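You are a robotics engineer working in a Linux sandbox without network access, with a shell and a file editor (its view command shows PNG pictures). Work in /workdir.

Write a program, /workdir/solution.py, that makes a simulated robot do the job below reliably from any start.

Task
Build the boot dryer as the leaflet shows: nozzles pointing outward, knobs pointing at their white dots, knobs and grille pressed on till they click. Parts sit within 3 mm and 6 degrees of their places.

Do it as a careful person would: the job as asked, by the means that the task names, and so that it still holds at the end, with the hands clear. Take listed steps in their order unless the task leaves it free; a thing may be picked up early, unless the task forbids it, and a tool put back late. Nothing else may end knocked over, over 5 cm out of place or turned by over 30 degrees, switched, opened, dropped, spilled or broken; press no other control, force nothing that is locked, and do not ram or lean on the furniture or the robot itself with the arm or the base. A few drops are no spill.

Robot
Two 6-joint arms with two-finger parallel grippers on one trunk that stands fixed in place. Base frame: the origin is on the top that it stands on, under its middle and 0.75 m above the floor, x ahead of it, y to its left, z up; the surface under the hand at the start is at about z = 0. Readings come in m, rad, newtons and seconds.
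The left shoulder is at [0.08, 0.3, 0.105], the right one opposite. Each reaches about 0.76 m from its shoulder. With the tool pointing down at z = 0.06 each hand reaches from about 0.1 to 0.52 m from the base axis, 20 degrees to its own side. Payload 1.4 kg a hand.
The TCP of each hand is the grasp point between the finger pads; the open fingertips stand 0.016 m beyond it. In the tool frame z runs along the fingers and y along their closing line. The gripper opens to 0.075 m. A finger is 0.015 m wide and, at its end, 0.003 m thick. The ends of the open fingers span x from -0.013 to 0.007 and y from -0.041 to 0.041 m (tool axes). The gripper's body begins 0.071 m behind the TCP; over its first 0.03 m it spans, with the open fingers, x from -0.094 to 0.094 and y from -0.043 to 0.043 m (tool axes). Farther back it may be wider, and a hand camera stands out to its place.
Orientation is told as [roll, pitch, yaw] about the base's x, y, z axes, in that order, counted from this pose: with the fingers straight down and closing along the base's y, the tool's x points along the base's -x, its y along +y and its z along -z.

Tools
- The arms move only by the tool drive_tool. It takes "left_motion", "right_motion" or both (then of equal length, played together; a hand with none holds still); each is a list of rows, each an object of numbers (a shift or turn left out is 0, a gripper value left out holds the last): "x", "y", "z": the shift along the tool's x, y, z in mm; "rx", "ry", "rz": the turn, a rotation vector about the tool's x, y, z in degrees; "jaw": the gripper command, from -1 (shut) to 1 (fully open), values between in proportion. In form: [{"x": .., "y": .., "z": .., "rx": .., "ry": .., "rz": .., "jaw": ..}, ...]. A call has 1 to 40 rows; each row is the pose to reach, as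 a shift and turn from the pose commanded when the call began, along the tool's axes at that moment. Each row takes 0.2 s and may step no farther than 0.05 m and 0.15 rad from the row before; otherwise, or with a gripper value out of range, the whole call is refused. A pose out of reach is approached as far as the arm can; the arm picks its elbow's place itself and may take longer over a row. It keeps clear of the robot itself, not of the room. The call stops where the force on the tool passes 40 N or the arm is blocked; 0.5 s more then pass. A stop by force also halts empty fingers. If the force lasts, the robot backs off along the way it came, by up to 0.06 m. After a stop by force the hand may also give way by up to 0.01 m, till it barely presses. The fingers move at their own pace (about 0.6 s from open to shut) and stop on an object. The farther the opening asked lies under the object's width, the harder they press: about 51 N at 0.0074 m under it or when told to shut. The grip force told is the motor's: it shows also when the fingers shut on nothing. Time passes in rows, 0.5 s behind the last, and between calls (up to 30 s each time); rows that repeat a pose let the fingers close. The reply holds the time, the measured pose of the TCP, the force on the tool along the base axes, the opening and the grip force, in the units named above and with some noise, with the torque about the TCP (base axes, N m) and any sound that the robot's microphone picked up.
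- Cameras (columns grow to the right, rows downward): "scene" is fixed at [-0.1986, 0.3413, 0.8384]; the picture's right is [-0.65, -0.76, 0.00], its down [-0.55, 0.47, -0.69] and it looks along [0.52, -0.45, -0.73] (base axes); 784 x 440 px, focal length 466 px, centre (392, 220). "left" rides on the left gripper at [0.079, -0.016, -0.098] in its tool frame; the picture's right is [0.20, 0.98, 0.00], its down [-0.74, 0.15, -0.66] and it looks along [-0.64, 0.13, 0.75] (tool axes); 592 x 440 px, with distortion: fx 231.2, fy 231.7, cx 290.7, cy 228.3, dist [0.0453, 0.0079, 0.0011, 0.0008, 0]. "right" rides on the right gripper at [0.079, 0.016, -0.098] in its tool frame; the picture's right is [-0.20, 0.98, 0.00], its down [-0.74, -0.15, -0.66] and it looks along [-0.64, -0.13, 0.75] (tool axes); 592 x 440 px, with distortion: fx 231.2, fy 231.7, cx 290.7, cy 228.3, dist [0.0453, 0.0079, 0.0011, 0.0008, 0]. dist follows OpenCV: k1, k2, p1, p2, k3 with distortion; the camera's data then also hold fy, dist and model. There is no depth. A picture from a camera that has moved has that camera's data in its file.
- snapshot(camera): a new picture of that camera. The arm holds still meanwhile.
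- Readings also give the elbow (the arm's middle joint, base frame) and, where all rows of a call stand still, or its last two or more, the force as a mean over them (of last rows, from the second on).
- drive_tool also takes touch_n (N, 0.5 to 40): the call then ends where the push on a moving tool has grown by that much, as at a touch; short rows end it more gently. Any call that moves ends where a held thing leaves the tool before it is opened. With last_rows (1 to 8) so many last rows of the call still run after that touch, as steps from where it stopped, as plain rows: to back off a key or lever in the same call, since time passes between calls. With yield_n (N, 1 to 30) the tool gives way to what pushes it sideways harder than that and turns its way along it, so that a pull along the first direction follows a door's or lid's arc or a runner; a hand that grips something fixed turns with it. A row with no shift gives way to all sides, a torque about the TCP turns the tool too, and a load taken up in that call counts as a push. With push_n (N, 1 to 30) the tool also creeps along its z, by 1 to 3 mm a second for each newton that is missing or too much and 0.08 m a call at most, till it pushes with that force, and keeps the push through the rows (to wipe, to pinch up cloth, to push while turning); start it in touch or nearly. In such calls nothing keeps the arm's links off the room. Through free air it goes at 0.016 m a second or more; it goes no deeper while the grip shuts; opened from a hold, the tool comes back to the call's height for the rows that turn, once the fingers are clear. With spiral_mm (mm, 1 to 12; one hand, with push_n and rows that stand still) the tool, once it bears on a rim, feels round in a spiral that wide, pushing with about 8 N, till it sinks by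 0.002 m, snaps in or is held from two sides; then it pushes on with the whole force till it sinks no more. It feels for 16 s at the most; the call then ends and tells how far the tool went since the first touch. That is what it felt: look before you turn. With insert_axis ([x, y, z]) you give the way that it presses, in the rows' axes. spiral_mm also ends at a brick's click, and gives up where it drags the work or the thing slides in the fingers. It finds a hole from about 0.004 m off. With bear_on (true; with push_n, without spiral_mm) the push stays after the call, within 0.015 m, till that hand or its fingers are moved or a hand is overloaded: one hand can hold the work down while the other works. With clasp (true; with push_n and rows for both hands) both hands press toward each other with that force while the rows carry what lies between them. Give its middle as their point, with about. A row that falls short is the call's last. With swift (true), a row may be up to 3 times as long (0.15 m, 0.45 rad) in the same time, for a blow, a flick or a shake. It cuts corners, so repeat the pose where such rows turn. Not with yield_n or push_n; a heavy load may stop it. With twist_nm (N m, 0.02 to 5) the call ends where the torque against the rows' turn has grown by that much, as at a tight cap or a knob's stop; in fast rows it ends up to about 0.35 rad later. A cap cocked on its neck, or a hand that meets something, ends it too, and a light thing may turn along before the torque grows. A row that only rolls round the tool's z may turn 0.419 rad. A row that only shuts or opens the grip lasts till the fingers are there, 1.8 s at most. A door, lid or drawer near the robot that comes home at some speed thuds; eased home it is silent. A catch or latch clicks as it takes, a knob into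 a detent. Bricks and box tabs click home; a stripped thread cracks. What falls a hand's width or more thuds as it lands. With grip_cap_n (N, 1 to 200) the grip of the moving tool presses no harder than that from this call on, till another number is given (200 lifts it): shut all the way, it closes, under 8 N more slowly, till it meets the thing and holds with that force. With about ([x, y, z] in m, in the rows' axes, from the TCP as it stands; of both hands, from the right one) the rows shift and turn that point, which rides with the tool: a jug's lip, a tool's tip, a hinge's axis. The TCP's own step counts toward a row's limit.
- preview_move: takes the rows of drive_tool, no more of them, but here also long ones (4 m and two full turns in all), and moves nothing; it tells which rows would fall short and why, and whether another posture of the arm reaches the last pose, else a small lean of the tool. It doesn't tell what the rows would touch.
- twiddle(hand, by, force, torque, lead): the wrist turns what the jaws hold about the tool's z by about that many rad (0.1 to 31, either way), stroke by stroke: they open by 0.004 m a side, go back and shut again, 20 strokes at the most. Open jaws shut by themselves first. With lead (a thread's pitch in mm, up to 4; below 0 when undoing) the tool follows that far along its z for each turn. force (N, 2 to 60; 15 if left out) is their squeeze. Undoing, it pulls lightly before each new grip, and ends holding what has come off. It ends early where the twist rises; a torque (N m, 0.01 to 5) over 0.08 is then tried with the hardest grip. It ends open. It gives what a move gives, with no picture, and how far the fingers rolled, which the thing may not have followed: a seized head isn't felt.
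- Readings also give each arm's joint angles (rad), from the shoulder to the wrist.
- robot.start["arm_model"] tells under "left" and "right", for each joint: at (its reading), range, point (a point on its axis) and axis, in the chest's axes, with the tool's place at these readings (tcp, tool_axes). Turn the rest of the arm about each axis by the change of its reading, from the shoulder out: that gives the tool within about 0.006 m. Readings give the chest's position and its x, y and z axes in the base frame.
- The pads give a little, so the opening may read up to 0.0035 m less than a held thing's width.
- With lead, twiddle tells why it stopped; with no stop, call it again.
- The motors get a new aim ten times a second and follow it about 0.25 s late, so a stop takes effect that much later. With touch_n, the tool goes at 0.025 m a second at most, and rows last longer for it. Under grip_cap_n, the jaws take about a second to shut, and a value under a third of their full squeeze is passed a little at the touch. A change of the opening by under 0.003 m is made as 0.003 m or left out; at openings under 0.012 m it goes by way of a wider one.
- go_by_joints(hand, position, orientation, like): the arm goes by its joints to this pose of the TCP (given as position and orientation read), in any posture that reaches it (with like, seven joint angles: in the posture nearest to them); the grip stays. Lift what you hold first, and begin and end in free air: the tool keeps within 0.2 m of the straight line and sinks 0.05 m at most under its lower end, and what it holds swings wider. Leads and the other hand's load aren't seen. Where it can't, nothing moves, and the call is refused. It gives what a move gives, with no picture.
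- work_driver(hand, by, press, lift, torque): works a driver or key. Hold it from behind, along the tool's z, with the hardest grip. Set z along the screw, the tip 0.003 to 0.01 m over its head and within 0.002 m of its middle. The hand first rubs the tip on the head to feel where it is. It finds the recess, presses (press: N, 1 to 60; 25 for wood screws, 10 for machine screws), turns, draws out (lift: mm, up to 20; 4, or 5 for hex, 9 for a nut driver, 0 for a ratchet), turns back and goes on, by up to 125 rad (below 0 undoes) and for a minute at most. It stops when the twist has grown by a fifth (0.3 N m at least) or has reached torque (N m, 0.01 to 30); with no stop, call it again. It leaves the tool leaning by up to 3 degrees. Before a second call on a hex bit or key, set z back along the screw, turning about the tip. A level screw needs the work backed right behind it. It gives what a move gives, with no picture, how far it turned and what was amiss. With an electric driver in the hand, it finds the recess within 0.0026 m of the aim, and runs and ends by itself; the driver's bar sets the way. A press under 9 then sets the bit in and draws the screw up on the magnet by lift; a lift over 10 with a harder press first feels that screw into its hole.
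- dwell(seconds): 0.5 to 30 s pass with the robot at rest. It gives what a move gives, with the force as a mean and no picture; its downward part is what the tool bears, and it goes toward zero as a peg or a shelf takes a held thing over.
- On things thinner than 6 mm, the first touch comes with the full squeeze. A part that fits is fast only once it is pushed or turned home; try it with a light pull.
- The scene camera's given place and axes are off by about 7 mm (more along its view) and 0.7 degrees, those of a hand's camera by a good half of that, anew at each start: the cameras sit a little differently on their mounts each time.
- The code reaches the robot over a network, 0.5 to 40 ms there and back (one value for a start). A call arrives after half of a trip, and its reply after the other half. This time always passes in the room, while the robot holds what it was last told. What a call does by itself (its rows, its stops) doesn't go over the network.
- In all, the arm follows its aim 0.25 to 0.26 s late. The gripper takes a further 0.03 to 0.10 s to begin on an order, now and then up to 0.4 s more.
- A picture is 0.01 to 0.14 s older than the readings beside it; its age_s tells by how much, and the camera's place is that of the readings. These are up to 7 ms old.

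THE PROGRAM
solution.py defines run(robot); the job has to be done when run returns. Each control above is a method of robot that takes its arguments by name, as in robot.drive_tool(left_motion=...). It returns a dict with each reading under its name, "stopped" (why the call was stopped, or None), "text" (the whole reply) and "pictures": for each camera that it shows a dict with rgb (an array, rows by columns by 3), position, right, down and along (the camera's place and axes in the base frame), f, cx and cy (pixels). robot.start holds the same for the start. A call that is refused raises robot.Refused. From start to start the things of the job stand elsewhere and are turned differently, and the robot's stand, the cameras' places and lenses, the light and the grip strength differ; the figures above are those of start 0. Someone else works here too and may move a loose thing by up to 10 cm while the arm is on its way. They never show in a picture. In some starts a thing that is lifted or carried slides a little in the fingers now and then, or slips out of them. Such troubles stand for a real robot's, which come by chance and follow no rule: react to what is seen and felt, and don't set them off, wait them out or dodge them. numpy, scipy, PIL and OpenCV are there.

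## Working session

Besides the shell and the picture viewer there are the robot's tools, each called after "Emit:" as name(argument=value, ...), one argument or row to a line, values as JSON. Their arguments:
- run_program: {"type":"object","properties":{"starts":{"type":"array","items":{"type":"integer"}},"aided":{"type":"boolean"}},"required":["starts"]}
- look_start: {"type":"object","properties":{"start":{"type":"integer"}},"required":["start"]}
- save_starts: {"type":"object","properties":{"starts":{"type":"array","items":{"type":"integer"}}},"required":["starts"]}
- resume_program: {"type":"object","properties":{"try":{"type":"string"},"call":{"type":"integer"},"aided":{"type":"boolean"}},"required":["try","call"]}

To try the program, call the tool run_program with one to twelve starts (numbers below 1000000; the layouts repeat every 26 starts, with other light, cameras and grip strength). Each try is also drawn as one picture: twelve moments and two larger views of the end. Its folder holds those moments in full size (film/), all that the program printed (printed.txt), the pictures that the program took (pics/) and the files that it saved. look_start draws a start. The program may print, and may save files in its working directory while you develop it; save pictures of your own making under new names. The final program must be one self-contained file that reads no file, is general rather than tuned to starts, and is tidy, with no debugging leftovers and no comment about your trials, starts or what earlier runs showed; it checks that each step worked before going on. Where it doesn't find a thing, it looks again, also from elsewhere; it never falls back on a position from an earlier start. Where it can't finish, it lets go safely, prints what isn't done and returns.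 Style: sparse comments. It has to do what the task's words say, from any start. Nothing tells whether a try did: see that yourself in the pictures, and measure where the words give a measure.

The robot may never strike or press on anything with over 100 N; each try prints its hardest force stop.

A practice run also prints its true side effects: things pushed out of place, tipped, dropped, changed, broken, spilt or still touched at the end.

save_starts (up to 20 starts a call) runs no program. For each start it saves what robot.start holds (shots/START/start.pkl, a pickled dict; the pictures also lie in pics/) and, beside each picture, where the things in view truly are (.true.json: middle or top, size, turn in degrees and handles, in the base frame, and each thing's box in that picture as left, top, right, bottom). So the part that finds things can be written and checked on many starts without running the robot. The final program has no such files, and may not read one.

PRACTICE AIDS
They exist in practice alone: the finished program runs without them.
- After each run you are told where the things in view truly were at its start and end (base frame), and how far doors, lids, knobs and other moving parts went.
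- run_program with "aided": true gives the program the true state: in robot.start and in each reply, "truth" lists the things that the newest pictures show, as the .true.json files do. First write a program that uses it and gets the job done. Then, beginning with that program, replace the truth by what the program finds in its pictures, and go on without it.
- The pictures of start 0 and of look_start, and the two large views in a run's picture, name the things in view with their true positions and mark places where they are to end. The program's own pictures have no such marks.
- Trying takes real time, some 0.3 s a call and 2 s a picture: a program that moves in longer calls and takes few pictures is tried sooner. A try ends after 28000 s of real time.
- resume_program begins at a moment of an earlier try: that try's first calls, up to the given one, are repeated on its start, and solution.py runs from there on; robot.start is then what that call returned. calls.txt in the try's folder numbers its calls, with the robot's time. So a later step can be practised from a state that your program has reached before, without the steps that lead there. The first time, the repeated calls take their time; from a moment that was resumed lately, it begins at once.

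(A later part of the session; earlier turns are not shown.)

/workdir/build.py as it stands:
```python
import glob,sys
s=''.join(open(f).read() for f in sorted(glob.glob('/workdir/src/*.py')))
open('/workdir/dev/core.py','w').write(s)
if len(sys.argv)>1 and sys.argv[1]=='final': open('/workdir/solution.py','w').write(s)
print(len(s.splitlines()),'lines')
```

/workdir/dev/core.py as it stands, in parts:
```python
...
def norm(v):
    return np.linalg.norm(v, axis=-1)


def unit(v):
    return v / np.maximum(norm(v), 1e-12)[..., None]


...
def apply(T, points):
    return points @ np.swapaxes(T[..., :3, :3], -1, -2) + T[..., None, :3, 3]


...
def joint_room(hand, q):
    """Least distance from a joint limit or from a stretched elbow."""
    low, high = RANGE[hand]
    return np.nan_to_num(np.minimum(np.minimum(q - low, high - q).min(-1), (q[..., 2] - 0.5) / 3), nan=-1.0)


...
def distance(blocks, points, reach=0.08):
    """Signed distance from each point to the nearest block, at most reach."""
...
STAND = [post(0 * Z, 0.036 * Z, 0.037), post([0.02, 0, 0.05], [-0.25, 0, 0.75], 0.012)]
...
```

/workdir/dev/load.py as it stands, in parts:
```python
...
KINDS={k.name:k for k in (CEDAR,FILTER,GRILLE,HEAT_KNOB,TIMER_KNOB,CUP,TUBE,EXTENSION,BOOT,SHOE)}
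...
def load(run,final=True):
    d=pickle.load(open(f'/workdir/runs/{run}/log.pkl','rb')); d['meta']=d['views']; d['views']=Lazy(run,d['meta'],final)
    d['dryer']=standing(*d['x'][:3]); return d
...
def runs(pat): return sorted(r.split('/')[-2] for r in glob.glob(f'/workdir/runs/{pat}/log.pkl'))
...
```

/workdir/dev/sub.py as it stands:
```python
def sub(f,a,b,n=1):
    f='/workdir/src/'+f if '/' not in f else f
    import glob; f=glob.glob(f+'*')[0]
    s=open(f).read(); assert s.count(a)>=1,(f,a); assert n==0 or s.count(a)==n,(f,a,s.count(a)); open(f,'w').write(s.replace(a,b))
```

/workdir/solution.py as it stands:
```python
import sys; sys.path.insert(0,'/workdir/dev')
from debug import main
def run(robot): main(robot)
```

Emit:
run_program(
  starts=[78,80,86,89,91,93,81,84,88,94],
)

```text
start 78: the program ran to its end; ended at 2252 s after 1578 calls; force stops 0; side effects: none; picture: runs/027_start78/film.png
truly, at the start (base frame, m): boot dryer base middle [0.357, -0.229, 0.042], turned -88.0 degrees; dryer air filter middle [0.121, 0.026, 0.014], turned -130.0 degrees; cedar scent block middle [0.129, -0.259, 0.023], turned 92.0 degrees; drip cup middle [0.208, 0.218, 0.007], turned -92.0 degrees; long air tube middle [0.432, 0.205, 0.048], turned -117.0 degrees; shoe nozzle middle [0.421, -0.013, 0.04], turned 80.0 degrees; drip cup middle [0.269, -0.651, 0.007], turned 60.0 degrees; long air tube middle [0.409, -0.466, 0.048], turned -68.0 degrees; shoe nozzle middle [0.484, -0.498, 0.04], turned 174.0 degrees; drip cup middle [0.524, 0.064, 0.007], turned 167.0 degrees; long air tube middle [0.34, 0.131, 0.048], turned 154.0 degrees; short extension tube middle [0.572, 0.217, 0.036], turned -88.0 degrees; boot nozzle middle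 [0.244, 0.109, 0.048], turned -22.0 degrees; drip cup middle [0.09, -0.469, 0.007], turned -89.0 degrees; long air tube middle [0.567, -0.523, 0.048], turned -8.0 degrees; short extension tube middle [0.362, -0.571, 0.036], turned -125.0 degrees
truly, at the end (base frame, m): boot dryer base middle [0.357, -0.229, 0.042], turned -88.0 degrees; cedar scent block middle [0.455, -0.226, 0.051], turned 93.0 degrees; drip cup middle [0.423, -0.142, 0.057], turned -91.0 degrees; long air tube middle [0.287, -0.147, 0.112], turned 155.0 degrees; shoe nozzle middle [0.406, 0.025, 0.017], turned 130.0 degrees; drip cup middle [0.428, -0.312, 0.057], turned -138.0 degrees; long air tube middle [0.428, -0.312, 0.111], turned -43.0 degrees; shoe nozzle middle [0.484, -0.498, 0.04], turned 174.0 degrees; drip cup middle [0.287, -0.146, 0.057], turned 169.0 degrees; long air tube middle [0.423, -0.143, 0.111], turned 155.0 degrees; short extension tube middle [0.423, -0.143, 0.175], turned -146.0 degrees; boot nozzle middle [0.429, -0.325, 0.238], turned -88.0 degrees; drip cup middle [0.292, -0.317, 0.057], turned -88.0 degrees; long air tube middle [0.292, -0.317, 0.112], turned -6.0 degrees; short extension tube middle [0.428, -0.312, 0.175], turned -147.0 degrees; boot nozzle middle [0.373, -0.725, 0.048], turned 60.0 degrees
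Stopped because no boot nozzle is to be had
Not properly fitted: boot nozzle, shoe nozzle, shoe nozzle
280 pics 2723 s; 106 events: 186:nothome filt|208:nothome filt|223:jam filt|236:jam filt|246:jam filt|265:nothome filt|280:jam filt|295:nothome filt|298:F the filter does not go on@carry|342:jam filt|357:jam filt|370:jam filt|380:jam filt|394:jam filt|405:jam filt|419:jam filt|431:jam fil
yaws [1.2, 1.1, 0.4]

start 80: the program ran to its end; ended at 338 s after 208 calls; force stops 0; side effects: none; picture: runs/027_start80/film.png
truly, at the start (base frame, m): boot dryer base middle [0.296, 0.05, 0.042], turned -89.0 degrees; dryer air filter middle [0.159, 0.329, 0.014], turned -90.0 degrees; cedar scent block middle [0.104, -0.173, 0.023], turned -80.0 degrees; drip cup middle [0.478, 0.534, 0.007], turned 2.0 degrees; shoe nozzle middle [0.35, 0.427, 0.04], turned -9.0 degrees; drip cup middle [0.15, -0.295, 0.007], turned 89.0 degrees; long air tube middle [0.422, -0.398, 0.048], turned 127.0 degrees; shoe nozzle middle [0.397, -0.144, 0.04], turned -57.0 degrees; drip cup middle [0.077, 0.553, 0.007], turned -93.0 degrees; long air tube middle [0.41, 0.292, 0.048], turned 167.0 degrees; short extension tube middle [0.315, 0.529, 0.036], turned -167.0 degrees; boot nozzle middle [0.195, 0.421, 0.048], turned 25.0 degrees; drip cup middle [0.192, -0.39, 0.007], turned -28.0 degrees; long air tube middle [0.325, -0.201, 0.048], turned 98.0 degrees; short extension tube middle [0.306, -0.269, 0.036], turned 18.0 degrees; boot nozzle middle [0.461, -0.305, 0.048], turned 79.0 degrees
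truly, at the end (base frame, m): boot dryer base middle [0.296, 0.05, 0.042], turned -89.0 degrees; dryer air filter middle [0.325, 0.05, 0.052], turned 91.0 degrees; cedar scent block middle [0.189, -0.111, 0.023], turned -174.0 degrees; drip cup middle [0.478, 0.534, 0.007], turned 2.0 degrees; long air tube middle [0.427, 0.367, 0.048], turned 64.0 degrees; shoe nozzle middle [0.35, 0.427, 0.04], turned -9.0 degrees; drip cup middle [0.15, -0.295, 0.007], turned 89.0 degrees; long air tube middle [0.422, -0.398, 0.048], turned 127.0 degrees; shoe nozzle middle [0.397, -0.144, 0.04], turned -57.0 degrees; drip cup middle [0.077, 0.553, 0.007], turned -93.0 degrees; long air tube middle [0.41, 0.292, 0.048], turned 167.0 degrees; short extension tube middle [0.315, 0.529, 0.036], turned -167.0 degrees; boot nozzle middle [0.22, 0.525, 0.048], turned 61.0 degrees; drip cup middle [0.192, -0.39, 0.007], turned -28.0 degrees; long air tube middle [0.325, -0.201, 0.048], turned 98.0 degrees; short extension tube middle [0.306, -0.269, 0.036], turned 18.0 degrees
Stopped because no cedar block is to be had
Not properly fitted: cedar block, grille, heat knob, timer knob, drip cup, drip cup, drip cup, drip cup, air tube, air tube, air tube, air tube, extension, extension, boot nozzle, boot nozzle, shoe nozzle, shoe nozzle
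55 pics 277 s; 5 events: 173:DROP at [274. -60. 250.]|175:lose cedar block in feel|175:F k slipped out of the fingers@go|204:F ould come too near the robot@approach|310:jam filt
yaws []

start 86: the program ran to its end; ended at 1920 s after 1502 calls; force stops 0; side effects: none; picture: runs/027_start86/film.png
truly, at the start (base frame, m): boot dryer base middle [0.299, -0.206, 0.042], turned -85.0 degrees; dryer air filter middle [0.091, -0.024, 0.014], turned 148.0 degrees; cedar scent block middle [0.47, -0.614, 0.023], turned -139.0 degrees; drip cup middle [0.213, 0.104, 0.007], turned 71.0 degrees; long air tube middle [0.291, 0.177, 0.048], turned -165.0 degrees; shoe nozzle middle [0.449, 0.047, 0.04], turned -5.0 degrees; drip cup middle [0.118, -0.524, 0.007], turned -71.0 degrees; long air tube middle [0.49, -0.53, 0.048], turned -78.0 degrees; shoe nozzle middle [0.327, -0.446, 0.04], turned -165.0 degrees; drip cup middle [0.333, 0.287, 0.007], turned 109.0 degrees; long air tube middle [0.439, -0.017, 0.048], turned 123.0 degrees; short extension tube middle [0.527, 0.103, 0.036], turned -98.0 degrees; boot nozzle middle [0.397, 0.155, 0.048], turned -7.0 degrees; drip cup middle [0.264, -0.662, 0.007], turned -38.0 degrees; long air tube middle [0.615, -0.528, 0.048], turned 114.0 degrees; short extension tube middle [0.314, -0.536, 0.036], turned -126.0 degrees
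truly, at the end (base frame, m): boot dryer base middle [0.299, -0.206, 0.042], turned -85.0 degrees; cedar scent block middle [0.396, -0.197, 0.051], turned -84.0 degrees; drip cup middle [0.36, -0.115, 0.057], turned 125.0 degrees; long air tube middle [0.224, -0.128, 0.112], turned 130.0 degrees; shoe nozzle middle [0.449, 0.047, 0.04], turned -5.0 degrees; drip cup middle [0.375, -0.285, 0.057], turned -71.0 degrees; long air tube middle [0.374, -0.285, 0.111], turned -76.0 degrees; shoe nozzle middle [0.327, -0.446, 0.04], turned -165.0 degrees; drip cup middle [0.224, -0.128, 0.057], turned -107.0 degrees; long air tube middle [0.36, -0.115, 0.111], turned 129.0 degrees; short extension tube middle [0.36, -0.115, 0.175], turned -92.0 degrees; boot nozzle middle [0.375, -0.298, 0.238], turned -86.0 degrees; drip cup middle [0.239, -0.296, 0.057], turned 18.0 degrees; long air tube middle [0.239, -0.297, 0.112], turned 169.0 degrees; short extension tube middle [0.374, -0.284, 0.175], turned -18.0 degrees; boot nozzle middle [0.337, -0.712, 0.048], turned 33.0 degrees
Stopped because no boot nozzle is to be had
Not properly fitted: boot nozzle, shoe nozzle, shoe nozzle
281 pics 2089 s; 71 events: 173:jam ceda|232:jam filt|248:jam filt|258:jam filt|266:jam filt|281:jam filt|295:jam filt|308:jam filt|322:jam filt|338:jam filt|352:jam filt|364:jam filt|435:unseen heat knob in approach #51|435:lose heat knob in approach|438:replan heat knob|543:jam time|55
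yaws [0.0, 1.4, -0.2]

start 89: the program ran to its end; ended at 208 s after 128 calls; force stops 0; side effects: none; picture: runs/027_start89/film.png
truly, at the start (base frame, m): boot dryer base middle [0.258, -0.041, 0.042], turned -94.0 degrees; dryer air filter middle [0.416, 0.186, 0.014], turned -160.0 degrees; cedar scent block middle [-0.006, -0.358, 0.023], turned 88.0 degrees; drip cup middle [0.566, 0.258, 0.007], turned -123.0 degrees; long air tube middle [0.429, 0.046, 0.048], turned 75.0 degrees; shoe nozzle middle [0.215, 0.175, 0.04], turned -58.0 degrees; drip cup middle [0.176, -0.427, 0.007], turned -170.0 degrees; long air tube middle [0.53, -0.413, 0.048], turned -138.0 degrees; shoe nozzle middle [0.272, -0.384, 0.04], turned -12.0 degrees; drip cup middle [-0.009, 0.132, 0.007], turned 113.0 degrees; long air tube middle [0.367, 0.321, 0.048], turned -33.0 degrees; short extension tube middle [0.146, 0.34, 0.036], turned -59.0 degrees; boot nozzle middle [0.243, 0.273, 0.048], turned -157.0 degrees; drip cup middle [0.362, -0.501, 0.007], turned -42.0 degrees; long air tube middle [0.441, -0.357, 0.048], turned 62.0 degrees; short extension tube middle [0.452, -0.434, 0.036], turned -8.0 degrees
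truly, at the end (base frame, m): boot dryer base middle [0.258, -0.041, 0.042], turned -94.0 degrees; dryer air filter middle [0.287, -0.043, 0.052], turned 88.0 degrees; cedar scent block middle [-0.006, -0.358, 0.023], turned 88.0 degrees; drip cup middle [0.566, 0.258, 0.007], turned -123.0 degrees; long air tube middle [0.429, 0.046, 0.048], turned 75.0 degrees; shoe nozzle middle [0.215, 0.175, 0.04], turned -58.0 degrees; drip cup middle [0.176, -0.427, 0.007], turned -170.0 degrees; long air tube middle [0.53, -0.413, 0.048], turned -138.0 degrees; shoe nozzle middle [0.272, -0.384, 0.04], turned -12.0 degrees; long air tube middle [0.367, 0.321, 0.048], turned -33.0 degrees; short extension tube middle [0.146, 0.34, 0.036], turned -59.0 degrees; boot nozzle middle [0.243, 0.273, 0.048], turned -157.0 degrees; drip cup middle [0.362, -0.501, 0.007], turned -42.0 degrees; long air tube middle [0.441, -0.357, 0.048], turned 62.0 degrees; short extension tube middle [0.452, -0.434, 0.036], turned -8.0 degrees; boot nozzle middle [0.398, -0.261, 0.048], turned -132.0 degrees
Stopped because no cedar block is to be had
Not properly fitted: cedar block, grille, heat knob, timer knob, drip cup, drip cup, drip cup, drip cup, air tube, air tube, air tube, air tube, extension, extension, boot nozzle, boot nozzle, shoe nozzle, shoe nozzle
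36 pics 157 s; 1 events: 198:F ould come too near the robot@approach
yaws []

start 91: the program ran to its end; ended at 948 s after 626 calls; force stops 0; side effects: none; picture: runs/027_start91/film.png
truly, at the start (base frame, m): boot dryer base middle [0.29, -0.218, 0.042], turned -99.0 degrees; dryer air filter middle [0.256, 0.007, 0.014], turned 82.0 degrees; cedar scent block middle [0.543, -0.532, 0.023], turned 89.0 degrees; drip cup middle [0.381, 0.135, 0.007], turned -91.0 degrees; long air tube middle [0.48, -0.075, 0.048], turned 11.0 degrees; shoe nozzle middle [0.467, 0.063, 0.04], turned 16.0 degrees; drip cup middle [0.122, -0.577, 0.007], turned -15.0 degrees; long air tube middle [0.478, -0.322, 0.048], turned -56.0 degrees; shoe nozzle middle [0.422, -0.503, 0.04], turned -166.0 degrees; drip cup middle [0.247, 0.113, 0.007], turned -59.0 degrees; long air tube middle [0.304, 0.205, 0.048], turned 164.0 degrees; short extension tube middle [0.154, 0.232, 0.036], turned -35.0 degrees; boot nozzle middle [0.478, 0.148, 0.048], turned 179.0 degrees; drip cup middle [0.191, -0.711, 0.007], turned -92.0 degrees; long air tube middle [0.387, -0.662, 0.048], turned 90.0 degrees; short extension tube middle [0.625, -0.576, 0.036], turned -122.0 degrees
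truly, at the end (base frame, m): boot dryer base middle [0.29, -0.218, 0.042], turned -98.0 degrees; cedar scent block middle [0.385, -0.233, 0.051], turned 82.0 degrees; drip cup middle [0.234, -0.125, 0.057], turned 52.0 degrees; long air tube middle [0.37, -0.145, 0.112], turned 3.0 degrees; shoe nozzle middle [0.467, 0.063, 0.04], turned 16.0 degrees; drip cup middle [0.345, -0.313, 0.057], turned -24.0 degrees; long air tube middle [0.344, -0.313, 0.112], turned -65.0 degrees; shoe nozzle middle [0.422, -0.503, 0.04], turned -166.0 degrees; drip cup middle [0.21, -0.292, 0.057], turned -66.0 degrees; long air tube middle [0.235, -0.125, 0.112], turned 96.0 degrees; short extension tube middle [0.154, 0.232, 0.036], turned -35.0 degrees; boot nozzle middle [0.478, 0.148, 0.048], turned 179.0 degrees; drip cup middle [0.37, -0.145, 0.057], turned -31.0 degrees; long air tube middle [0.417, -0.437, 0.019], turned 76.0 degrees; short extension tube middle [0.625, -0.576, 0.036], turned -122.0 degrees; boot nozzle middle [0.301, -0.611, 0.048], turned 69.0 degrees
Stopped because no air tube is to be had
Not properly fitted: air tube, extension, extension, boot nozzle, boot nozzle, shoe nozzle, shoe nozzle
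123 pics 1072 s; 30 events: 336:GUARD g|338:GUARD g|340:GUARD g|341:nothome time|342:GUARD line_to|354:GUARD g|356:GUARD g|358:GUARD g|359:nothome time|375:GUARD g|377:GUARD g|379:GUARD g|380:nothome time|381:GUARD line_to|393:GUARD g|395:GUARD g|397:GUARD g|398:nothome time|399:GUARD li
yaws [0.9, -0.2]

start 93: the program ran to its end; ended at 29 s after 16 calls; force stops 0; side effects: none; picture: runs/027_start93/film.png
truly, at the start (base frame, m): boot dryer base middle [0.246, -0.007, 0.042], turned -84.0 degrees; dryer air filter middle [0.441, 0.292, 0.014], turned -62.0 degrees; cedar scent block middle [-0.017, -0.281, 0.023], turned 131.0 degrees; drip cup middle [-0.051, 0.192, 0.007], turned -34.0 degrees; long air tube middle [0.512, 0.261, 0.048], turned -12.0 degrees; shoe nozzle middle [0.265, 0.329, 0.04], turned 83.0 degrees; drip cup middle [0.376, -0.313, 0.007], turned -93.0 degrees; long air tube middle [0.359, -0.198, 0.048], turned 105.0 degrees; drip cup middle [0.133, 0.399, 0.007], turned 91.0 degrees; long air tube middle [0.346, 0.201, 0.048], turned -35.0 degrees; short extension tube middle [0.149, 0.312, 0.036], turned -124.0 degrees; boot nozzle middle [0.405, 0.439, 0.048], turned 36.0 degrees; drip cup middle [0.251, -0.44, 0.007], turned 91.0 degrees; long air tube middle [0.477, -0.329, 0.048], turned 132.0 degrees; short extension tube middle [0.187, -0.262, 0.036], turned 166.0 degrees; boot nozzle middle [0.128, -0.466, 0.048], turned 173.0 degrees
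truly, at the end (base frame, m): boot dryer base middle [0.246, -0.007, 0.042], turned -84.0 degrees; dryer air filter middle [0.441, 0.292, 0.014], turned -62.0 degrees; cedar scent block middle [-0.017, -0.281, 0.023], turned 131.0 degrees; drip cup middle [-0.051, 0.192, 0.007], turned -34.0 degrees; long air tube middle [0.512, 0.261, 0.048], turned -12.0 degrees; shoe nozzle middle [0.265, 0.329, 0.04], turned 83.0 degrees; drip cup middle [0.376, -0.313, 0.007], turned -93.0 degrees; long air tube middle [0.359, -0.198, 0.048], turned 105.0 degrees; shoe nozzle middle [0.222, -0.354, 0.04], turned 31.0 degrees; drip cup middle [0.133, 0.399, 0.007], turned 91.0 degrees; long air tube middle [0.346, 0.201, 0.048], turned -35.0 degrees; short extension tube middle [0.149, 0.312, 0.036], turned -124.0 degrees; boot nozzle middle [0.405, 0.439, 0.048], turned 36.0 degrees; drip cup middle [0.251, -0.44, 0.007], turned 91.0 degrees; long air tube middle [0.477, -0.329, 0.048], turned 132.0 degrees; short extension tube middle [0.187, -0.262, 0.036], turned 166.0 degrees
Stopped because the dryer is not in sight
Not properly fitted: cedar block, filter, grille, heat knob, timer knob, drip cup, drip cup, drip cup, drip cup, air tube, air tube, air tube, air tube, extension, extension, boot nozzle, boot nozzle, shoe nozzle, shoe nozzle
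3 pics 19 s; 1 events: 25:F the dryer is not in sight@prepare
yaws []

start 81: the program ran to its end; ended at 44 s after 27 calls; force stops 0; side effects: none; picture: runs/027_start81/film.png
truly, at the start (base frame, m): boot dryer base middle [0.314, 0.008, 0.042], turned -87.0 degrees; cedar scent block middle [0.31, -0.208, 0.023], turned -169.0 degrees; drip cup middle [0.217, 0.286, 0.007], turned 22.0 degrees; long air tube middle [0.06, 0.101, 0.048], turned 37.0 degrees; shoe nozzle middle [0.401, 0.267, 0.04], turned 15.0 degrees; drip cup middle [0.375, -0.391, 0.007], turned 166.0 degrees; long air tube middle [0.502, -0.278, 0.048], turned -167.0 degrees; shoe nozzle middle [0.438, -0.234, 0.04], turned 94.0 degrees; drip cup middle [0.37, 0.464, 0.007], turned 115.0 degrees; long air tube middle [0.505, 0.249, 0.048], turned 57.0 degrees; short extension tube middle [0.244, 0.377, 0.036], turned -96.0 degrees; boot nozzle middle [0.365, 0.361, 0.048], turned -74.0 degrees; drip cup middle [0.091, 0.003, 0.007], turned -93.0 degrees; long air tube middle [0.268, -0.355, 0.048], turned 75.0 degrees; short extension tube middle [0.367, -0.493, 0.036], turned 48.0 degrees; boot nozzle middle [0.473, -0.354, 0.048], turned 69.0 degrees
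truly, at the end (base frame, m): boot dryer base middle [0.314, 0.008, 0.042], turned -87.0 degrees; cedar scent block middle [0.31, -0.208, 0.023], turned -169.0 degrees; drip cup middle [0.217, 0.286, 0.007], turned 22.0 degrees; shoe nozzle middle [0.401, 0.267, 0.04], turned 15.0 degrees; drip cup middle [0.375, -0.391, 0.007], turned 166.0 degrees; long air tube middle [0.502, -0.278, 0.048], turned -167.0 degrees; shoe nozzle middle [0.438, -0.234, 0.04], turned 94.0 degrees; drip cup middle [0.37, 0.464, 0.007], turned 115.0 degrees; long air tube middle [0.505, 0.249, 0.048], turned 57.0 degrees; short extension tube middle [0.244, 0.377, 0.036], turned -96.0 degrees; boot nozzle middle [0.365, 0.361, 0.048], turned -74.0 degrees; drip cup middle [0.091, 0.003, 0.007], turned -93.0 degrees; long air tube middle [0.268, -0.355, 0.048], turned 75.0 degrees; short extension tube middle [0.367, -0.493, 0.036], turned 48.0 degrees; boot nozzle middle [0.473, -0.354, 0.048], turned 69.0 degrees; dryer intake grille middle [0.32, 0.199, 0.011], turned -90.0 degrees
Stopped because the dryer is not in sight
Not properly fitted: cedar block, filter, grille, heat knob, timer knob, drip cup, drip cup, drip cup, drip cup, air tube, air tube, air tube, air tube, extension, extension, boot nozzle, boot nozzle, shoe nozzle, shoe nozzle
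6 pics 32 s; 1 events: 39:F the dryer is not in sight@prepare
yaws []

start 84: the program ran to its end; ended at 72 s after 45 calls; force stops 0; side effects: none; picture: runs/027_start84/film.png
truly, at the start (base frame, m): boot dryer base middle [0.291, -0.001, 0.042], turned -88.0 degrees; dryer air filter middle [0.059, 0.096, 0.014], turned 45.0 degrees; cedar scent block middle [0.469, -0.027, 0.023], turned -135.0 degrees; drip cup middle [0.289, 0.469, 0.007], turned 121.0 degrees; long air tube middle [0.484, 0.16, 0.048], turned 4.0 degrees; shoe nozzle middle [0.304, 0.202, 0.04], turned -42.0 degrees; drip cup middle [0.251, -0.318, 0.007], turned 16.0 degrees; long air tube middle [0.479, -0.23, 0.048], turned -78.0 degrees; shoe nozzle middle [0.413, -0.305, 0.04], turned -7.0 degrees; drip cup middle [0.192, 0.47, 0.007], turned -169.0 degrees; long air tube middle [0.536, 0.268, 0.048], turned -110.0 degrees; short extension tube middle [0.478, 0.389, 0.036], turned 147.0 degrees; boot nozzle middle [0.396, 0.41, 0.048], turned -71.0 degrees; drip cup middle [0.209, -0.426, 0.007], turned 47.0 degrees; long air tube middle [0.652, -0.285, 0.048], turned -70.0 degrees; short extension tube middle [0.461, -0.377, 0.036], turned -37.0 degrees
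truly, at the end (base frame, m): boot dryer base middle [0.291, -0.001, 0.042], turned -88.0 degrees; dryer air filter middle [0.059, 0.096, 0.014], turned 45.0 degrees; cedar scent block middle [0.469, -0.027, 0.023], turned -135.0 degrees; drip cup middle [0.289, 0.469, 0.007], turned 121.0 degrees; long air tube middle [0.484, 0.16, 0.048], turned 4.0 degrees; shoe nozzle middle [0.304, 0.202, 0.04], turned -42.0 degrees; drip cup middle [0.251, -0.318, 0.007], turned 16.0 degrees; long air tube middle [0.479, -0.23, 0.048], turned -78.0 degrees; shoe nozzle middle [0.413, -0.305, 0.04], turned -7.0 degrees; drip cup middle [0.192, 0.47, 0.007], turned -169.0 degrees; long air tube middle [0.536, 0.268, 0.048], turned -110.0 degrees; short extension tube middle [0.478, 0.389, 0.036], turned 147.0 degrees; boot nozzle middle [0.396, 0.41, 0.048], turned -71.0 degrees; drip cup middle [0.209, -0.426, 0.007], turned 47.0 degrees; long air tube middle [0.652, -0.285, 0.048], turned -70.0 degrees; short extension tube middle [0.461, -0.377, 0.036], turned -37.0 degrees
Stopped because the dryer is not in sight
Not properly fitted: cedar block, filter, grille, heat knob, timer knob, drip cup, drip cup, drip cup, drip cup, air tube, air tube, air tube, air tube, extension, extension, boot nozzle, boot nozzle, shoe nozzle, shoe nozzle
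11 pics 48 s; 1 events: 67:F the dryer is not in sight@prepare
yaws []

start 88: the program ran to its end; ended at 72 s after 43 calls; force stops 0; side effects: none; picture: runs/027_start88/film.png
truly, at the start (base frame, m): boot dryer base middle [0.271, -0.092, 0.042], turned -80.0 degrees; dryer air filter middle [0.165, 0.309, 0.014], turned -19.0 degrees; cedar scent block middle [0.251, -0.544, 0.023], turned -145.0 degrees; drip cup middle [0.302, 0.212, 0.007], turned 83.0 degrees; long air tube middle [0.651, 0.194, 0.048], turned -133.0 degrees; shoe nozzle middle [0.284, 0.118, 0.04], turned -180.0 degrees; drip cup middle [0.132, -0.432, 0.007], turned 84.0 degrees; long air tube middle [0.475, -0.006, 0.048], turned -118.0 degrees; shoe nozzle middle [0.328, -0.428, 0.04], turned 46.0 degrees; drip cup middle [0.456, 0.219, 0.007], turned -126.0 degrees; long air tube middle [0.546, 0.235, 0.048], turned -174.0 degrees; short extension tube middle [0.666, 0.269, 0.036], turned -43.0 degrees; boot nozzle middle [0.291, 0.358, 0.048], turned 13.0 degrees; drip cup middle [0.472, -0.542, 0.007], turned -19.0 degrees; long air tube middle [0.594, -0.37, 0.048], turned -111.0 degrees; short extension tube middle [0.426, -0.443, 0.036], turned 114.0 degrees
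truly, at the end (base frame, m): boot dryer base middle [0.271, -0.092, 0.042], turned -80.0 degrees; dryer air filter middle [0.165, 0.309, 0.014], turned -19.0 degrees; cedar scent block middle [0.251, -0.544, 0.023], turned -145.0 degrees; drip cup middle [0.302, 0.212, 0.007], turned 83.0 degrees; long air tube middle [0.651, 0.194, 0.048], turned -133.0 degrees; shoe nozzle middle [0.284, 0.118, 0.04], turned -180.0 degrees; drip cup middle [0.132, -0.432, 0.007], turned 84.0 degrees; long air tube middle [0.475, -0.006, 0.048], turned -118.0 degrees; shoe nozzle middle [0.328, -0.428, 0.04], turned 46.0 degrees; drip cup middle [0.456, 0.219, 0.007], turned -126.0 degrees; long air tube middle [0.546, 0.235, 0.048], turned -174.0 degrees; short extension tube middle [0.666, 0.269, 0.036], turned -43.0 degrees; boot nozzle middle [0.291, 0.358, 0.048], turned 13.0 degrees; drip cup middle [0.472, -0.542, 0.007], turned -19.0 degrees; long air tube middle [0.594, -0.37, 0.048], turned -111.0 degrees; short extension tube middle [0.426, -0.443, 0.036], turned 114.0 degrees
Stopped because the dryer is not in sight
Not properly fitted: cedar block, filter, grille, heat knob, timer knob, drip cup, drip cup, drip cup, drip cup, air tube, air tube, air tube, air tube, extension, extension, boot nozzle, boot nozzle, shoe nozzle, shoe nozzle
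11 pics 49 s; 1 events: 67:F the dryer is not in sight@prepare
yaws []

start 94: the program ran to its end; ended at 18 s after 11 calls; force stops 0; side effects: none; picture: runs/027_start94/film.png
truly, at the start (base frame, m): boot dryer base middle [0.341, -0.088, 0.042], turned -81.0 degrees; dryer air filter middle [0.013, 0.124, 0.014], turned 104.0 degrees; cedar scent block middle [0.379, -0.599, 0.023], turned 148.0 degrees; drip cup middle [0.109, 0.024, 0.007], turned -93.0 degrees; long air tube middle [0.554, 0.193, 0.048], turned -32.0 degrees; shoe nozzle middle [0.259, 0.186, 0.04], turned 124.0 degrees; drip cup middle [0.426, -0.51, 0.007], turned 69.0 degrees; long air tube middle [0.447, -0.345, 0.048], turned -100.0 degrees; shoe nozzle middle [0.308, -0.352, 0.04], turned 129.0 degrees; drip cup middle [0.158, 0.216, 0.007], turned 30.0 degrees; long air tube middle [0.411, 0.237, 0.048], turned -169.0 degrees; short extension tube middle [0.335, 0.35, 0.036], turned 35.0 degrees; boot nozzle middle [0.412, 0.384, 0.048], turned -5.0 degrees; drip cup middle [0.164, -0.409, 0.007], turned 16.0 degrees; long air tube middle [0.337, -0.476, 0.048], turned 102.0 degrees; short extension tube middle [0.609, -0.331, 0.036], turned -150.0 degrees
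truly, at the end (base frame, m): boot dryer base middle [0.341, -0.088, 0.042], turned -81.0 degrees; dryer air filter middle [0.013, 0.124, 0.014], turned 104.0 degrees; cedar scent block middle [0.379, -0.599, 0.023], turned 148.0 degrees; drip cup middle [0.109, 0.024, 0.007], turned -93.0 degrees; long air tube middle [0.554, 0.193, 0.048], turned -32.0 degrees; shoe nozzle middle [0.259, 0.186, 0.04], turned 124.0 degrees; drip cup middle [0.426, -0.51, 0.007], turned 69.0 degrees; long air tube middle [0.447, -0.345, 0.048], turned -100.0 degrees; shoe nozzle middle [0.308, -0.352, 0.04], turned 129.0 degrees; long air tube middle [0.411, 0.237, 0.048], turned -169.0 degrees; short extension tube middle [0.335, 0.35, 0.036], turned 35.0 degrees; boot nozzle middle [0.412, 0.384, 0.048], turned -5.0 degrees; drip cup middle [0.164, -0.409, 0.007], turned 16.0 degrees; long air tube middle [0.337, -0.476, 0.048], turned 102.0 degrees; short extension tube middle [0.609, -0.331, 0.036], turned -150.0 degrees; boot nozzle middle [0.289, -0.576, 0.048], turned 112.0 degrees
Stopped because the dryer is not in sight
Not properly fitted: cedar block, filter, grille, heat knob, timer knob, drip cup, drip cup, drip cup, drip cup, air tube, air tube, air tube, air tube, extension, extension, boot nozzle, boot nozzle, shoe nozzle, shoe nozzle
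1 pics 11 s; 1 events: 14:F the dryer is not in sight@prepare
yaws []
```

```bash
cd /workdir/dev; python3 - <<'EOF'
from sub import sub
sub('50',"ARM_BALLS = {1: [(0, 0, 65, 42), (0, 0, 130, 45), (0, 0, 200, 45)],","ARM_BALLS = {1: [(0, 0, 130, 45), (0, 0, 200, 45)],")
sub('50',"stand = (distance(STAND, centres[..., 3:, :], 0.1) - radii[3:]).min(-1)","stand = (distance(STAND, centres[..., 2:, :], 0.1) - radii[2:]).min(-1)")
sub('50',"own = (norm(bulky - centres[..., None, :8, :]) - radii[:8] - 0.015).min((-1, -2))","own = (norm(bulky - centres[..., None, :7, :]) - radii[:7] - 0.015).min((-1, -2))")
sub('80',"q = q[(joint_room(arm.hand, q) > 0.06) & (q[:, 1] > -0.65)]","q = q[joint_room(arm.hand, q) > 0.06]")
EOF
cd ..; python3 build.py; head -1 runs/027_start78/debug.txt; grep -n -A22 -m1 'CARRY filter' runs/027_start78/debug.txt | cut -c1-150;  grep -h -A60 -m1 'CARRY filter' runs/027_start86/debug.txt | grep -v 'settle\|!!' | cut -c1-120 | head -30
```

```text
2359 lines
/workdir/runs/027_start78 ['boot']
21:134s CARRY filter right place from [120.  28.] to [30.  0.] yaw 90 tilt -6 w 6 score 81 keep 17 wall 115
22-    measure 29 approach filter [ 1.3  0.9  0.9 -0.   0.   1. ] 0.82 122
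23-    measure 30 approach filter [-0.1 -0.9  0.  -0.   0.   0.5] 0.81 113
24-      settle True [0.3 0.9 0.3] [ 0.1  0.3 -0.1]
25-      settle False [0.4 1.6 0.5] [0.2 0.4 0. ]
26-    grasp gap -1.1 force 51.2
27-    held 31 True [ 1.9 -0.7  2.4 -0.2 -0.3  0.6] 0.77 77
28-!! 158:held filter #31 True [ 1.9 -0.7  2.4 -0.2 -0.3  0.6]
29-    held 32 True [ 0.6 -0.   0.5  0.1 -1.   0.8] 0.86 77
30-    sight 32 right True [ 1.1 -0.4  0.1 -0.  -0.1  0. ] 0.57 356
31-      settle False [-0.1 -0.1 -0.3] [-0.1 -0.  -0.1]
32-      settle False [-0.2 -0.4  0.9] [-0.1  0.  -0.2]
33-    enter True miss [ -0.4  -1.2 -12.3]
34-      press 5 [-0.   0.6  0.4] z 41.3 F [1.4, -1.2, 8.6] False
35-      press 15 [-0.5  0.4 -0.5] z 40.8 F [1.4, -0.9, 17.4] False
36-    home False miss [ 0.7 -1.7 -2.8]
37-!! 186:nothome filt
38-    held 33 True [ 0.2  0.2 -0.1  0.  -0.1 -0.1] 0.86 77
39-    sight 33 right True [ 0.3 -0.5  0.  -0.2 -0.1 -0.1] 0.56 354
40-      settle False [2.2 0.3 0.7] [ 0.6 -0.1  0.1]
41-      settle False [ 1.2 -0.4  0.5] [ 0.2  0.  -0. ]
42-    enter True miss [  0.1  -1.4 -11.5]
43-      press 5 [-0.2  0.8  0.4] z 41.1 F [0.1, -0.2, 6.9] False
192s CARRY filter right place from [ 91. -24.] to [30.  0.] yaw -90 tilt -12 w 6 score 76 keep 17 wall 149
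    measure 35 approach filter [ 0.  -0.2  0.8 -0.   0.  -0.8] 0.88 122
    measure 36 approach filter [-0.2 -0.4  0.  -0.   0.   0.3] 0.83 115
    grasp gap -1.0 force 50.1
    held 37 True [ 0.7 -0.1  0.3  0.  -0.1  0.2] 0.85 77
    held 38 True [ 0.3 -0.1  0.4 -0.1 -0.6  0. ] 0.88 77
    sight 38 right True [ 0.1 -0.2  0.4 -0.1 -0.1 -0.1] 0.66 252
      press 8 [ 0.2 -0.2  0.5] z 56.5 F [-0.8, -0.5, 10.4] False
    enter False miss [ -1.   -0.2 -22.6]
    held 39 True [-0.1  0.   0.  -0.   0.  -0.1] 0.88 77
    sight 39 right True [ 0.  -0.9  0.  -0.1 -0.1 -0.1] 0.66 249
      press 8 [-0.  -0.1  0.3] z 56.4 F [0.0, -0.2, 12.0] False
    enter False miss [  1.3   0.5 -20.8]
      press 8 [-0.5  0.6  0.5] z 56.8 F [0.1, -0.2, 13.4] False
    enter False miss [ -0.1  -0.1 -22.6]
      press 8 [-0.3  0.6  0.5] z 56.4 F [-0.8, -0.7, 10.3] False
    enter False miss [ -0.5  -0.5 -21.1]
    held 40 True [-0.2  0.1  0.2  0.  -0.   0.2] 0.88 76
    sight 40 right True [ 0.3 -0.7 -0.  -0.  -0.1 -0.1] 0.67 252
      press 8 [0.2 0.  0.4] z 56.0 F [0.3, 0.2, 12.1] False
    enter False miss [ -0.6  -0.2 -20.5]
      press 8 [-0.5  0.2  0.5] z 56.3 F [-0.6, -0.1, 10.3] False
    enter False miss [ -0.1   2.3 -22.1]
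      press 8 [-0.  -0.2  0.6] z 56.4 F [0.6, 0.6, 11.6] False
    enter False miss [  0.2   1.1 -21. ]
      press 8 [-0.2  0.7  0.8] z 56.4 F [0.4, -0.5, 11.7] False
    enter False miss [ -0.8   0.1 -21.5]
    held 41 True [-0.2 -0.   0.2 -0.   0.  -0. ] 0.88 76
    sight 41 right True [ 0.1 -0.2 -0.1 -0.1 -0.1 -0. ] 0.67 252
      press 8 [-0.  -0.   0.2] z 56.5 F [-0.5, -1.6, 10.7] False
```

```bash
cd /workdir/dev; cat > t54.py <<'EOF'
import glob,sys,re,collections
S=collections.defaultdict(list)
for pat in sys.argv[1:]:
  for f in sorted(glob.glob(f'/workdir/runs/{pat}/debug.txt')):
    cur=None
    for l in open(f):
        m=re.match(r'\d+s CARRY (.*) (left|right) (\w+) .* tilt (-?\d+)',l)
        if m: cur=[]; S[m[1]].append((f.split('/')[-2][9:],m[2][0],m[4],cur))
        elif l.startswith('    enter'): cur.append('e' if 'True' in l else 'J')
        elif l.startswith('    home'): cur.append('' if 'True' in l else 'N')
for k,v in S.items():
    v=[x for x in v if x[3]]; print(k,len(v),'first',sum(''.join(x[3])=='e' for x in v),[f"{a}{b}{t}:{''.join(c)}" for a,b,t,c in v if ''.join(c)!='e'])
EOF
python3 t54.py '019*' '020*' '027*' | tr -d "'"; grep -n 'spiral' /workdir/runs/01[3-7]*/calls.txt | cut -c1-160 | head -5; grep -h 'sank\|spiral\|felt' /workdir/runs/01[3-7]*/debug.txt | cut -c1-260 | head -5
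```

```text
cedar block 11 first 7 [60r24:Je, 78r12:JJeNJJeNJeN, 78r30:JJJe, 86r24:Je]
filter 18 first 7 [52r-6:Je, 54l6:JJe, 64r12:Je, 65r-6:JJJJJJJJJJJJ, 65l42:Je, 69r6:JJJJJJJe, 78r-6:eNeNJJJeNJeN, 78r-6:JJJJJJJJJeN, 78r12:JJJeNJe, 80l6:Je, 86r-12:JJJJJJJJJJJe]
grille 10 first 6 [52r6:eNe, 60r12:Je, 67l-12:Je, 78r6:JJJe]
heat knob 11 first 6 [52r12:JJJe, 61r6:JJJe, 64r12:JJJe, 78r12:JJJe, 78r12:]
timer knob 11 first 8 [86r18:JJJJJe, 91r-12:eNeNeNeN, 91r12:Je]
drip cup 40 first 38 [52r0:Je, 52r30:Je]
air tube 39 first 35 [64r12:Je, 78r12:eNeNJeNJe, 78r24:Je, 78r36:Je]
extension 18 first 17 [64l48:Je]
boot nozzle 21 first 14 [52r72:N, 60r60:, 60r60:JJJeNJJJJJJJJ, 61r60:, 64r66:N, 78r72:, 86r66:]
shoe nozzle 12 first 9 [61l78:, 64l78:, 69r30:eNeNeNJeN]
!! 792:STOP stopped in row 2 (left hand): it sank and bears again, or is held from two sides; the commanded pose
      text ['stopped in row 2 (left hand): it sank and bears again, or is held from two sides; the commanded pose is now the measured one']
```

```bash
cd /workdir/runs; awk 'NR>=128 && NR<=150' 027_start86/calls.txt | cut -c1-110 | tail -14; grep -n 'spiral' /tmp/src_backup_ctx5/*.py /workdir/dev/*.py | cut -c1-200 | head -5; grep -B8 -A3 'sank and bears' 01*/debug.txt | cut -c1-170 | head -16
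```

```text
137 203.1 s drive_tool
138 204.7 s drive_tool
139 205.6 s drive_tool
140 206.5 s drive_tool
141 207.4 s drive_tool
142 208.5 s drive_tool
143 210.0 s drive_tool
144 210.0 s snapshot
145 214.9 s drive_tool
146 217.4 s drive_tool
147 217.4 s preview_move
148 218.3 s drive_tool
149 218.3 s snapshot
150 219.7 s drive_tool
/tmp/src_backup_ctx5/90_builder.py:201:            arm.drive([arm.aim] * 2, push_n=8, spiral_mm=4, insert_axis=(-arm.read[2, :3]).tolist())
016_start5/debug.txt-      press 8 [ 0.1 -0.2  0.4] z 48.5 F [-0.6, -0.6, 11.0] False
016_start5/debug.txt-    slide False miss [ -0.8   0.5 -23.5]
016_start5/debug.txt-!! 765:jam cedar block
016_start5/debug.txt-    held 105 True [ 0.2 -0.1 -0.1  0.  -0.  -0. ] 0.78 56
016_start5/debug.txt-    sight 105 left True [ 0.3 -0.3 -0.5 -0.1 -0.1 -0. ] 0.59 207
016_start5/debug.txt-      settle False [ 0.2 -0.6 -0.1] [-0.1  0.2  0. ]
016_start5/debug.txt-      settle False [ 1.  -0.8  0.4] [-0.1  0.2 -0. ]
016_start5/debug.txt-      press 8 [ 0.3 -1.1  0.3] z 48.6 F [-0.9, 1.4, 9.7] False
016_start5/debug.txt:!! 792:STOP stopped in row 2 (left hand): it sank and bears again, or is held from two sides; the commanded pose
016_start5/debug.txt:      text ['stopped in row 2 (left hand): it sank and bears again, or is held from two sides; the commanded pose is now the measured one']
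016_start5/debug.txt-      press 6 [-0.6 -1.  -2.4] z 26.5 F [2.4, -0.7, 9.3] False
016_start5/debug.txt-    slide True miss [-3.   3.4 -1.5]
016_start5/debug.txt-    sight 106 left True [ 1.  -0.2  0.  -0.1 -0.2 -0. ] 0.53 214
```

```bash
cd /workdir/runs; grep 'CARRY\|home \|inspect .*sound\|grasp gap\|    held' 027_start78/debug.txt | awk '/CARRY/{n=0} /held/{n++; if(n>2) next} {print}' | cut -c1-100 | sed 's/^ *//' | head -52
```

```text
134s CARRY filter right place from [120.  28.] to [30.  0.] yaw 90 tilt -6 w 6 score 81 keep 17 wall
grasp gap -1.1 force 51.2
held 31 True [ 1.9 -0.7  2.4 -0.2 -0.3  0.6] 0.77 77
held 32 True [ 0.6 -0.   0.5  0.1 -1.   0.8] 0.86 77
home False miss [ 0.7 -1.7 -2.8]
!! 186:nothome filt
home False miss [ 0.2 -1.7 -2.6]
!! 208:nothome filt
home False miss [-0.2 -0.7 -2.8]
!! 265:nothome filt
home False miss [ 1.3  0.  -2.9]
!! 295:nothome filt
312s CARRY filter right place from [122.  31.] to [30.  0.] yaw -90 tilt -6 w 6 score 81 keep 17 wal
grasp gap -1.1 force 51.4
held 41 True [ 2.2 -0.5  2.  -0.2 -0.2  0.4] 0.8 80
held 42 True [ 0.5 -0.1  0.5 -0.1 -0.6  0.4] 0.83 80
home False miss [-0.2 -0.5 -2.6]
!! 461:nothome filt
478s CARRY filter right place from [126.  33.] to [30.  0.] yaw 90 tilt 12 w 6 score 76 keep 17 wall
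grasp gap -1.1 force 51.5
held 51 True [ 2.9 -0.2  1.2 -0.1  0.3  0.8] 0.78 81
held 52 True [ 0.8 -0.1  0.6  0.  -0.7  0.5] 0.86 82
home False miss [ 0.5 -0.4 -2.1]
!! 552:nothome filt
home True miss [-1.  -1.6 -1.7]
inspect filter [-0.6  0.7  0.5 -0.1  0.  -0.4] sound True
587s CARRY cedar block right relay from [ 129. -257.] to [ 139. -185.] yaw 89 tilt -6 w 40 score 31 
597s CARRY cedar block right relay from [ 129. -258.] to [  51. -123.] yaw 122 tilt -24 w 40 score 2
603s CARRY cedar block right relay from [ 128. -257.] to [  56. -127.] yaw 113 tilt -30 w 40 score 6
619s CARRY cedar block right relay from [ 128. -257.] to [ 153. -180.] yaw 95 tilt -6 w 40 score 30 
627s CARRY cedar block right relay from [ 130. -259.] to [ 102. -130.] yaw 153 tilt -24 w 40 score 3
632s CARRY cedar block right relay from [ 128. -257.] to [ 105. -149.] yaw 140 tilt -30 w 40 score 2
637s CARRY cedar block right relay from [ 128. -258.] to [ 178. -205.] yaw -114 tilt -6 w 40 score 3
645s CARRY cedar block right relay from [ 129. -259.] to [  52. -142.] yaw 148 tilt -24 w 40 score 2
650s CARRY cedar block right relay from [ 128. -257.] to [ 161. -157.] yaw 103 tilt -6 w 40 score 31
658s CARRY cedar block right relay from [ 129. -259.] to [ 103. -141.] yaw 101 tilt -24 w 40 score 2
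663s CARRY cedar block right relay from [ 128. -257.] to [  82. -151.] yaw 130 tilt -30 w 40 score 7
679s CARRY cedar block right relay from [ 128. -257.] to [ 170. -216.] yaw -144 tilt -6 w 40 score 3
687s CARRY cedar block right relay from [ 130. -259.] to [ 112. -133.] yaw 66 tilt -18 w 40 score 31
692s CARRY cedar block right relay from [ 128. -258.] to [ 168. -139.] yaw -137 tilt -30 w 40 score 
697s CARRY cedar block right relay from [ 128. -258.] to [ 177. -224.] yaw -124 tilt -6 w 40 score 3
704s CARRY cedar block right relay from [ 130. -259.] to [ 119. -127.] yaw -130 tilt -18 w 40 score 
710s CARRY cedar block right relay from [ 128. -258.] to [ 164. -165.] yaw -143 tilt -30 w 40 score 
715s CARRY cedar block right relay from [ 128. -258.] to [ 157. -162.] yaw -121 tilt -6 w 40 score 3
722s CARRY cedar block right relay from [ 129. -259.] to [ 141. -146.] yaw -151 tilt -18 w 40 score 
728s CARRY cedar block right relay from [ 128. -258.] to [ 140. -145.] yaw -171 tilt -30 w 40 score 
733s CARRY cedar block right relay from [ 128. -258.] to [ 139. -153.] yaw -119 tilt -6 w 40 score 3
740s CARRY cedar block right relay from [ 129. -259.] to [  70. -146.] yaw 145 tilt -30 w 40 score 2
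746s CARRY cedar block right relay from [ 128. -257.] to [ 149. -153.] yaw -112 tilt 0 w 40 score 31
753s CARRY cedar block right relay from [ 130. -259.] to [ 169. -164.] yaw -96 tilt -12 w 40 score 3
759s CARRY cedar block right relay from [ 129. -258.] to [  74. -116.] yaw 100 tilt -30 w 40 score 3
764s CARRY cedar block right relay from [ 128. -258.] to [ 158. -205.] yaw 45 tilt 0 w 40 score 30 k
```

```bash
cd /workdir/dev; cat > t55.py <<'EOF'
from load import *
import re,collections
R=collections.defaultdict(list)
def nums(s): return np.array(re.findall(r'-?\d+\.?\d*',s),float)
for pat in sys.argv[1:]:
  for r in runs(pat):
    meta=load(r)['meta']; cur=None
    for l in open(f'/workdir/runs/{r}/debug.txt'):
        m=re.match(r'\d+s CARRY (.*) (left|right) (\w+) .* tilt (-?\d+)',l)
        if m: cur=dict(run=r[9:]+m[2][0],kind=m[1],d=np.zeros(3),n=0,j=0) if m[3]=='place' else None
        elif cur is None: continue
        elif l.startswith('    held') and cur['n']<2:
            i=int(l.split()[1]); T=[n[1] for n in meta[i]['notes'] if n[2]=='held'][0]; k=KINDS[cur['kind']]
            cur['d']+=T[:3,:3]@nums(l[l.index('['):l.index(']')])[:3]; cur['n']+=1; ray=unit(apply(T,k.shape.middle[None])[0]); cur['ray']=ray
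            cur['y']=meta[i]['mount'][1,:3]; cur['dz']=T[:3,2]@ray
        elif l.startswith('    enter'): cur['j']+='False' in l
        elif l.startswith('    home') and 'z' not in cur:
            cur['z']=nums(l[l.index('['):])[2]; a=np.cross(cur['ray'],cur['y']); R[cur['kind']].append((cur['run'],cur['d']@cur['ray'],cur['d']@unit(a),cur['d']@cur['y'],cur['z'],cur['j'],cur['dz']))
for k,v in R.items():
    A=np.array([x[1:] for x in v]); ok=np.abs(A[:,3])<4; A=A[ok]
    print(f'{k:12s} n={len(A)} along {A[:,0].mean():.1f}±{A[:,0].std():.1f} across {A[:,1].mean():.1f}±{A[:,1].std():.1f} y {A[:,2].mean():.1f}±{A[:,2].std():.1f} homez {A[:,3].mean():.1f}±{A[:,3].std():.1f} slope {np.polyfit(A[:,0],A[:,3],1)[0]:.2f} corr {np.corrcoef(A[:,0],A[:,3])[0,1]:.2f} dz {A[:,5].mean():.2f}')
    if k in('filter','heat knob','cedar block','timer knob'): print('    ',' '.join(f'{x[0]}:{x[1]:.1f},{x[2]:.1f},{x[3]:.1f},z{x[4]:.1f},J{x[5]}' for x in v))
EOF
python3 t55.py '019*' '020*' '027*'
```

```text
filter       n=17 along -1.1±1.4 across -0.2±0.7 y 0.2±0.4 homez -1.1±0.8 slope 0.42 corr 0.74 dz -0.75
     52r:-1.4,-0.6,-0.0,z-0.8,J1 54l:0.0,-0.1,-1.0,z-1.0,J2 60r:0.8,0.7,0.5,z-0.6,J0 61r:-1.2,0.3,-0.0,z-0.7,J0 62l:0.0,0.0,0.3,z-0.2,J0 63l:0.5,1.0,0.3,z-1.1,J0 64r:-1.0,-1.4,0.2,z-0.6,J1 65l:0.1,0.2,0.6,z-0.1,J1 67l:-0.6,-0.2,0.9,z0.0,J0 69r:-0.5,1.1,-0.3,z-1.3,J7 78r:-3.8,-0.8,0.6,z-2.8,J0 78r:-3.5,-1.2,0.6,z-2.6,J9 78r:-3.9,-1.3,0.3,z-2.1,J3 80l:-0.8,-0.2,-0.0,z-0.7,J1 86r:-1.0,-0.7,0.2,z-1.4,J11 89l:-1.6,0.2,0.6,z-0.9,J0 91r:-0.2,-0.2,0.3,z-1.9,J0
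cedar block  n=11 along -0.5±1.8 across 0.3±0.9 y -0.0±0.3 homez -0.5±1.1 slope 0.40 corr 0.65 dz -0.59
     52r:-0.7,0.4,-0.2,z-0.3,J0 60r:0.7,-0.1,-0.5,z0.4,J1 61r:0.3,0.7,-0.3,z0.4,J0 62r:0.9,1.0,0.2,z0.2,J0 64r:1.2,0.4,-0.1,z0.1,J0 67r:0.2,1.9,0.7,z-2.0,J0 69r:0.2,-1.9,-0.3,z-1.3,J0 78r:-5.1,0.7,0.2,z-3.1,J2 78r:-2.9,0.2,0.0,z-0.2,J3 86r:0.2,0.5,-0.3,z-0.2,J1 91r:0.0,-0.1,0.1,z0.5,J0
grille       n=10 along -0.7±1.1 across 0.4±1.0 y 0.0±0.3 homez 0.5±1.0 slope -0.21 corr -0.24 dz -0.70
heat knob    n=10 along -0.9±1.0 across -0.1±0.7 y 0.2±0.2 homez -1.4±0.4 slope 0.30 corr 0.70 dz -0.69
     52r:-1.3,-0.1,0.1,z-1.6,J3 60r:0.5,1.4,0.2,z-1.3,J0 61r:-1.3,0.1,-0.0,z-1.2,J3 62r:-0.4,0.2,0.5,z-0.7,J0 64r:0.5,0.7,0.2,z-1.3,J3 67r:-0.8,-0.7,0.3,z-1.7,J0 69r:-1.7,-0.7,0.1,z-1.5,J0 78r:-3.1,-0.7,0.3,z-2.4,J3 86r:-0.6,-1.2,-0.1,z-1.3,J0 91r:-0.6,0.0,0.3,z-1.0,J0
timer knob   n=10 along -0.1±0.6 across 0.6±0.7 y -0.2±0.2 homez 0.6±0.7 slope -0.25 corr -0.21 dz -0.72
     52r:-1.2,-0.6,-0.5,z0.4,J0 60r:-0.1,0.3,-0.1,z0.2,J0 61r:-0.1,0.6,-0.5,z0.6,J0 62r:1.1,1.4,-0.0,z0.4,J0 64r:0.3,1.4,0.1,z-0.5,J0 67r:0.2,-0.3,-0.4,z2.2,J0 69r:0.2,1.4,-0.2,z0.7,J0 78r:-1.1,-0.1,-0.2,z1.3,J0 86r:0.2,0.4,-0.2,z-0.4,J5 91r:1.0,-0.0,-0.2,z4.3,J0 91r:-0.2,1.2,-0.1,z0.9,J1
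drip cup     n=40 along -0.3±1.2 across -0.1±0.7 y 0.0±0.3 homez -0.5±0.7 slope 0.10 corr 0.17 dz -0.72
air tube     n=39 along -0.6±1.2 across 0.2±0.7 y 0.0±0.3 homez -0.5±0.5 slope 0.23 corr 0.48 dz -0.49
extension    n=18 along 0.3±1.3 across 0.4±0.7 y 0.0±0.2 homez 1.2±0.5 slope 0.03 corr 0.09 dz -0.36
boot nozzle  n=14 along -0.7±3.5 across 1.7±2.9 y -0.2±0.4 homez 0.3±0.6 slope 0.08 corr 0.50 dz 0.10
shoe nozzle  n=10 along 0.2±1.0 across 0.9±1.0 y 0.1±0.2 homez 0.2±1.1 slope 0.77 corr 0.69 dz -0.25
```

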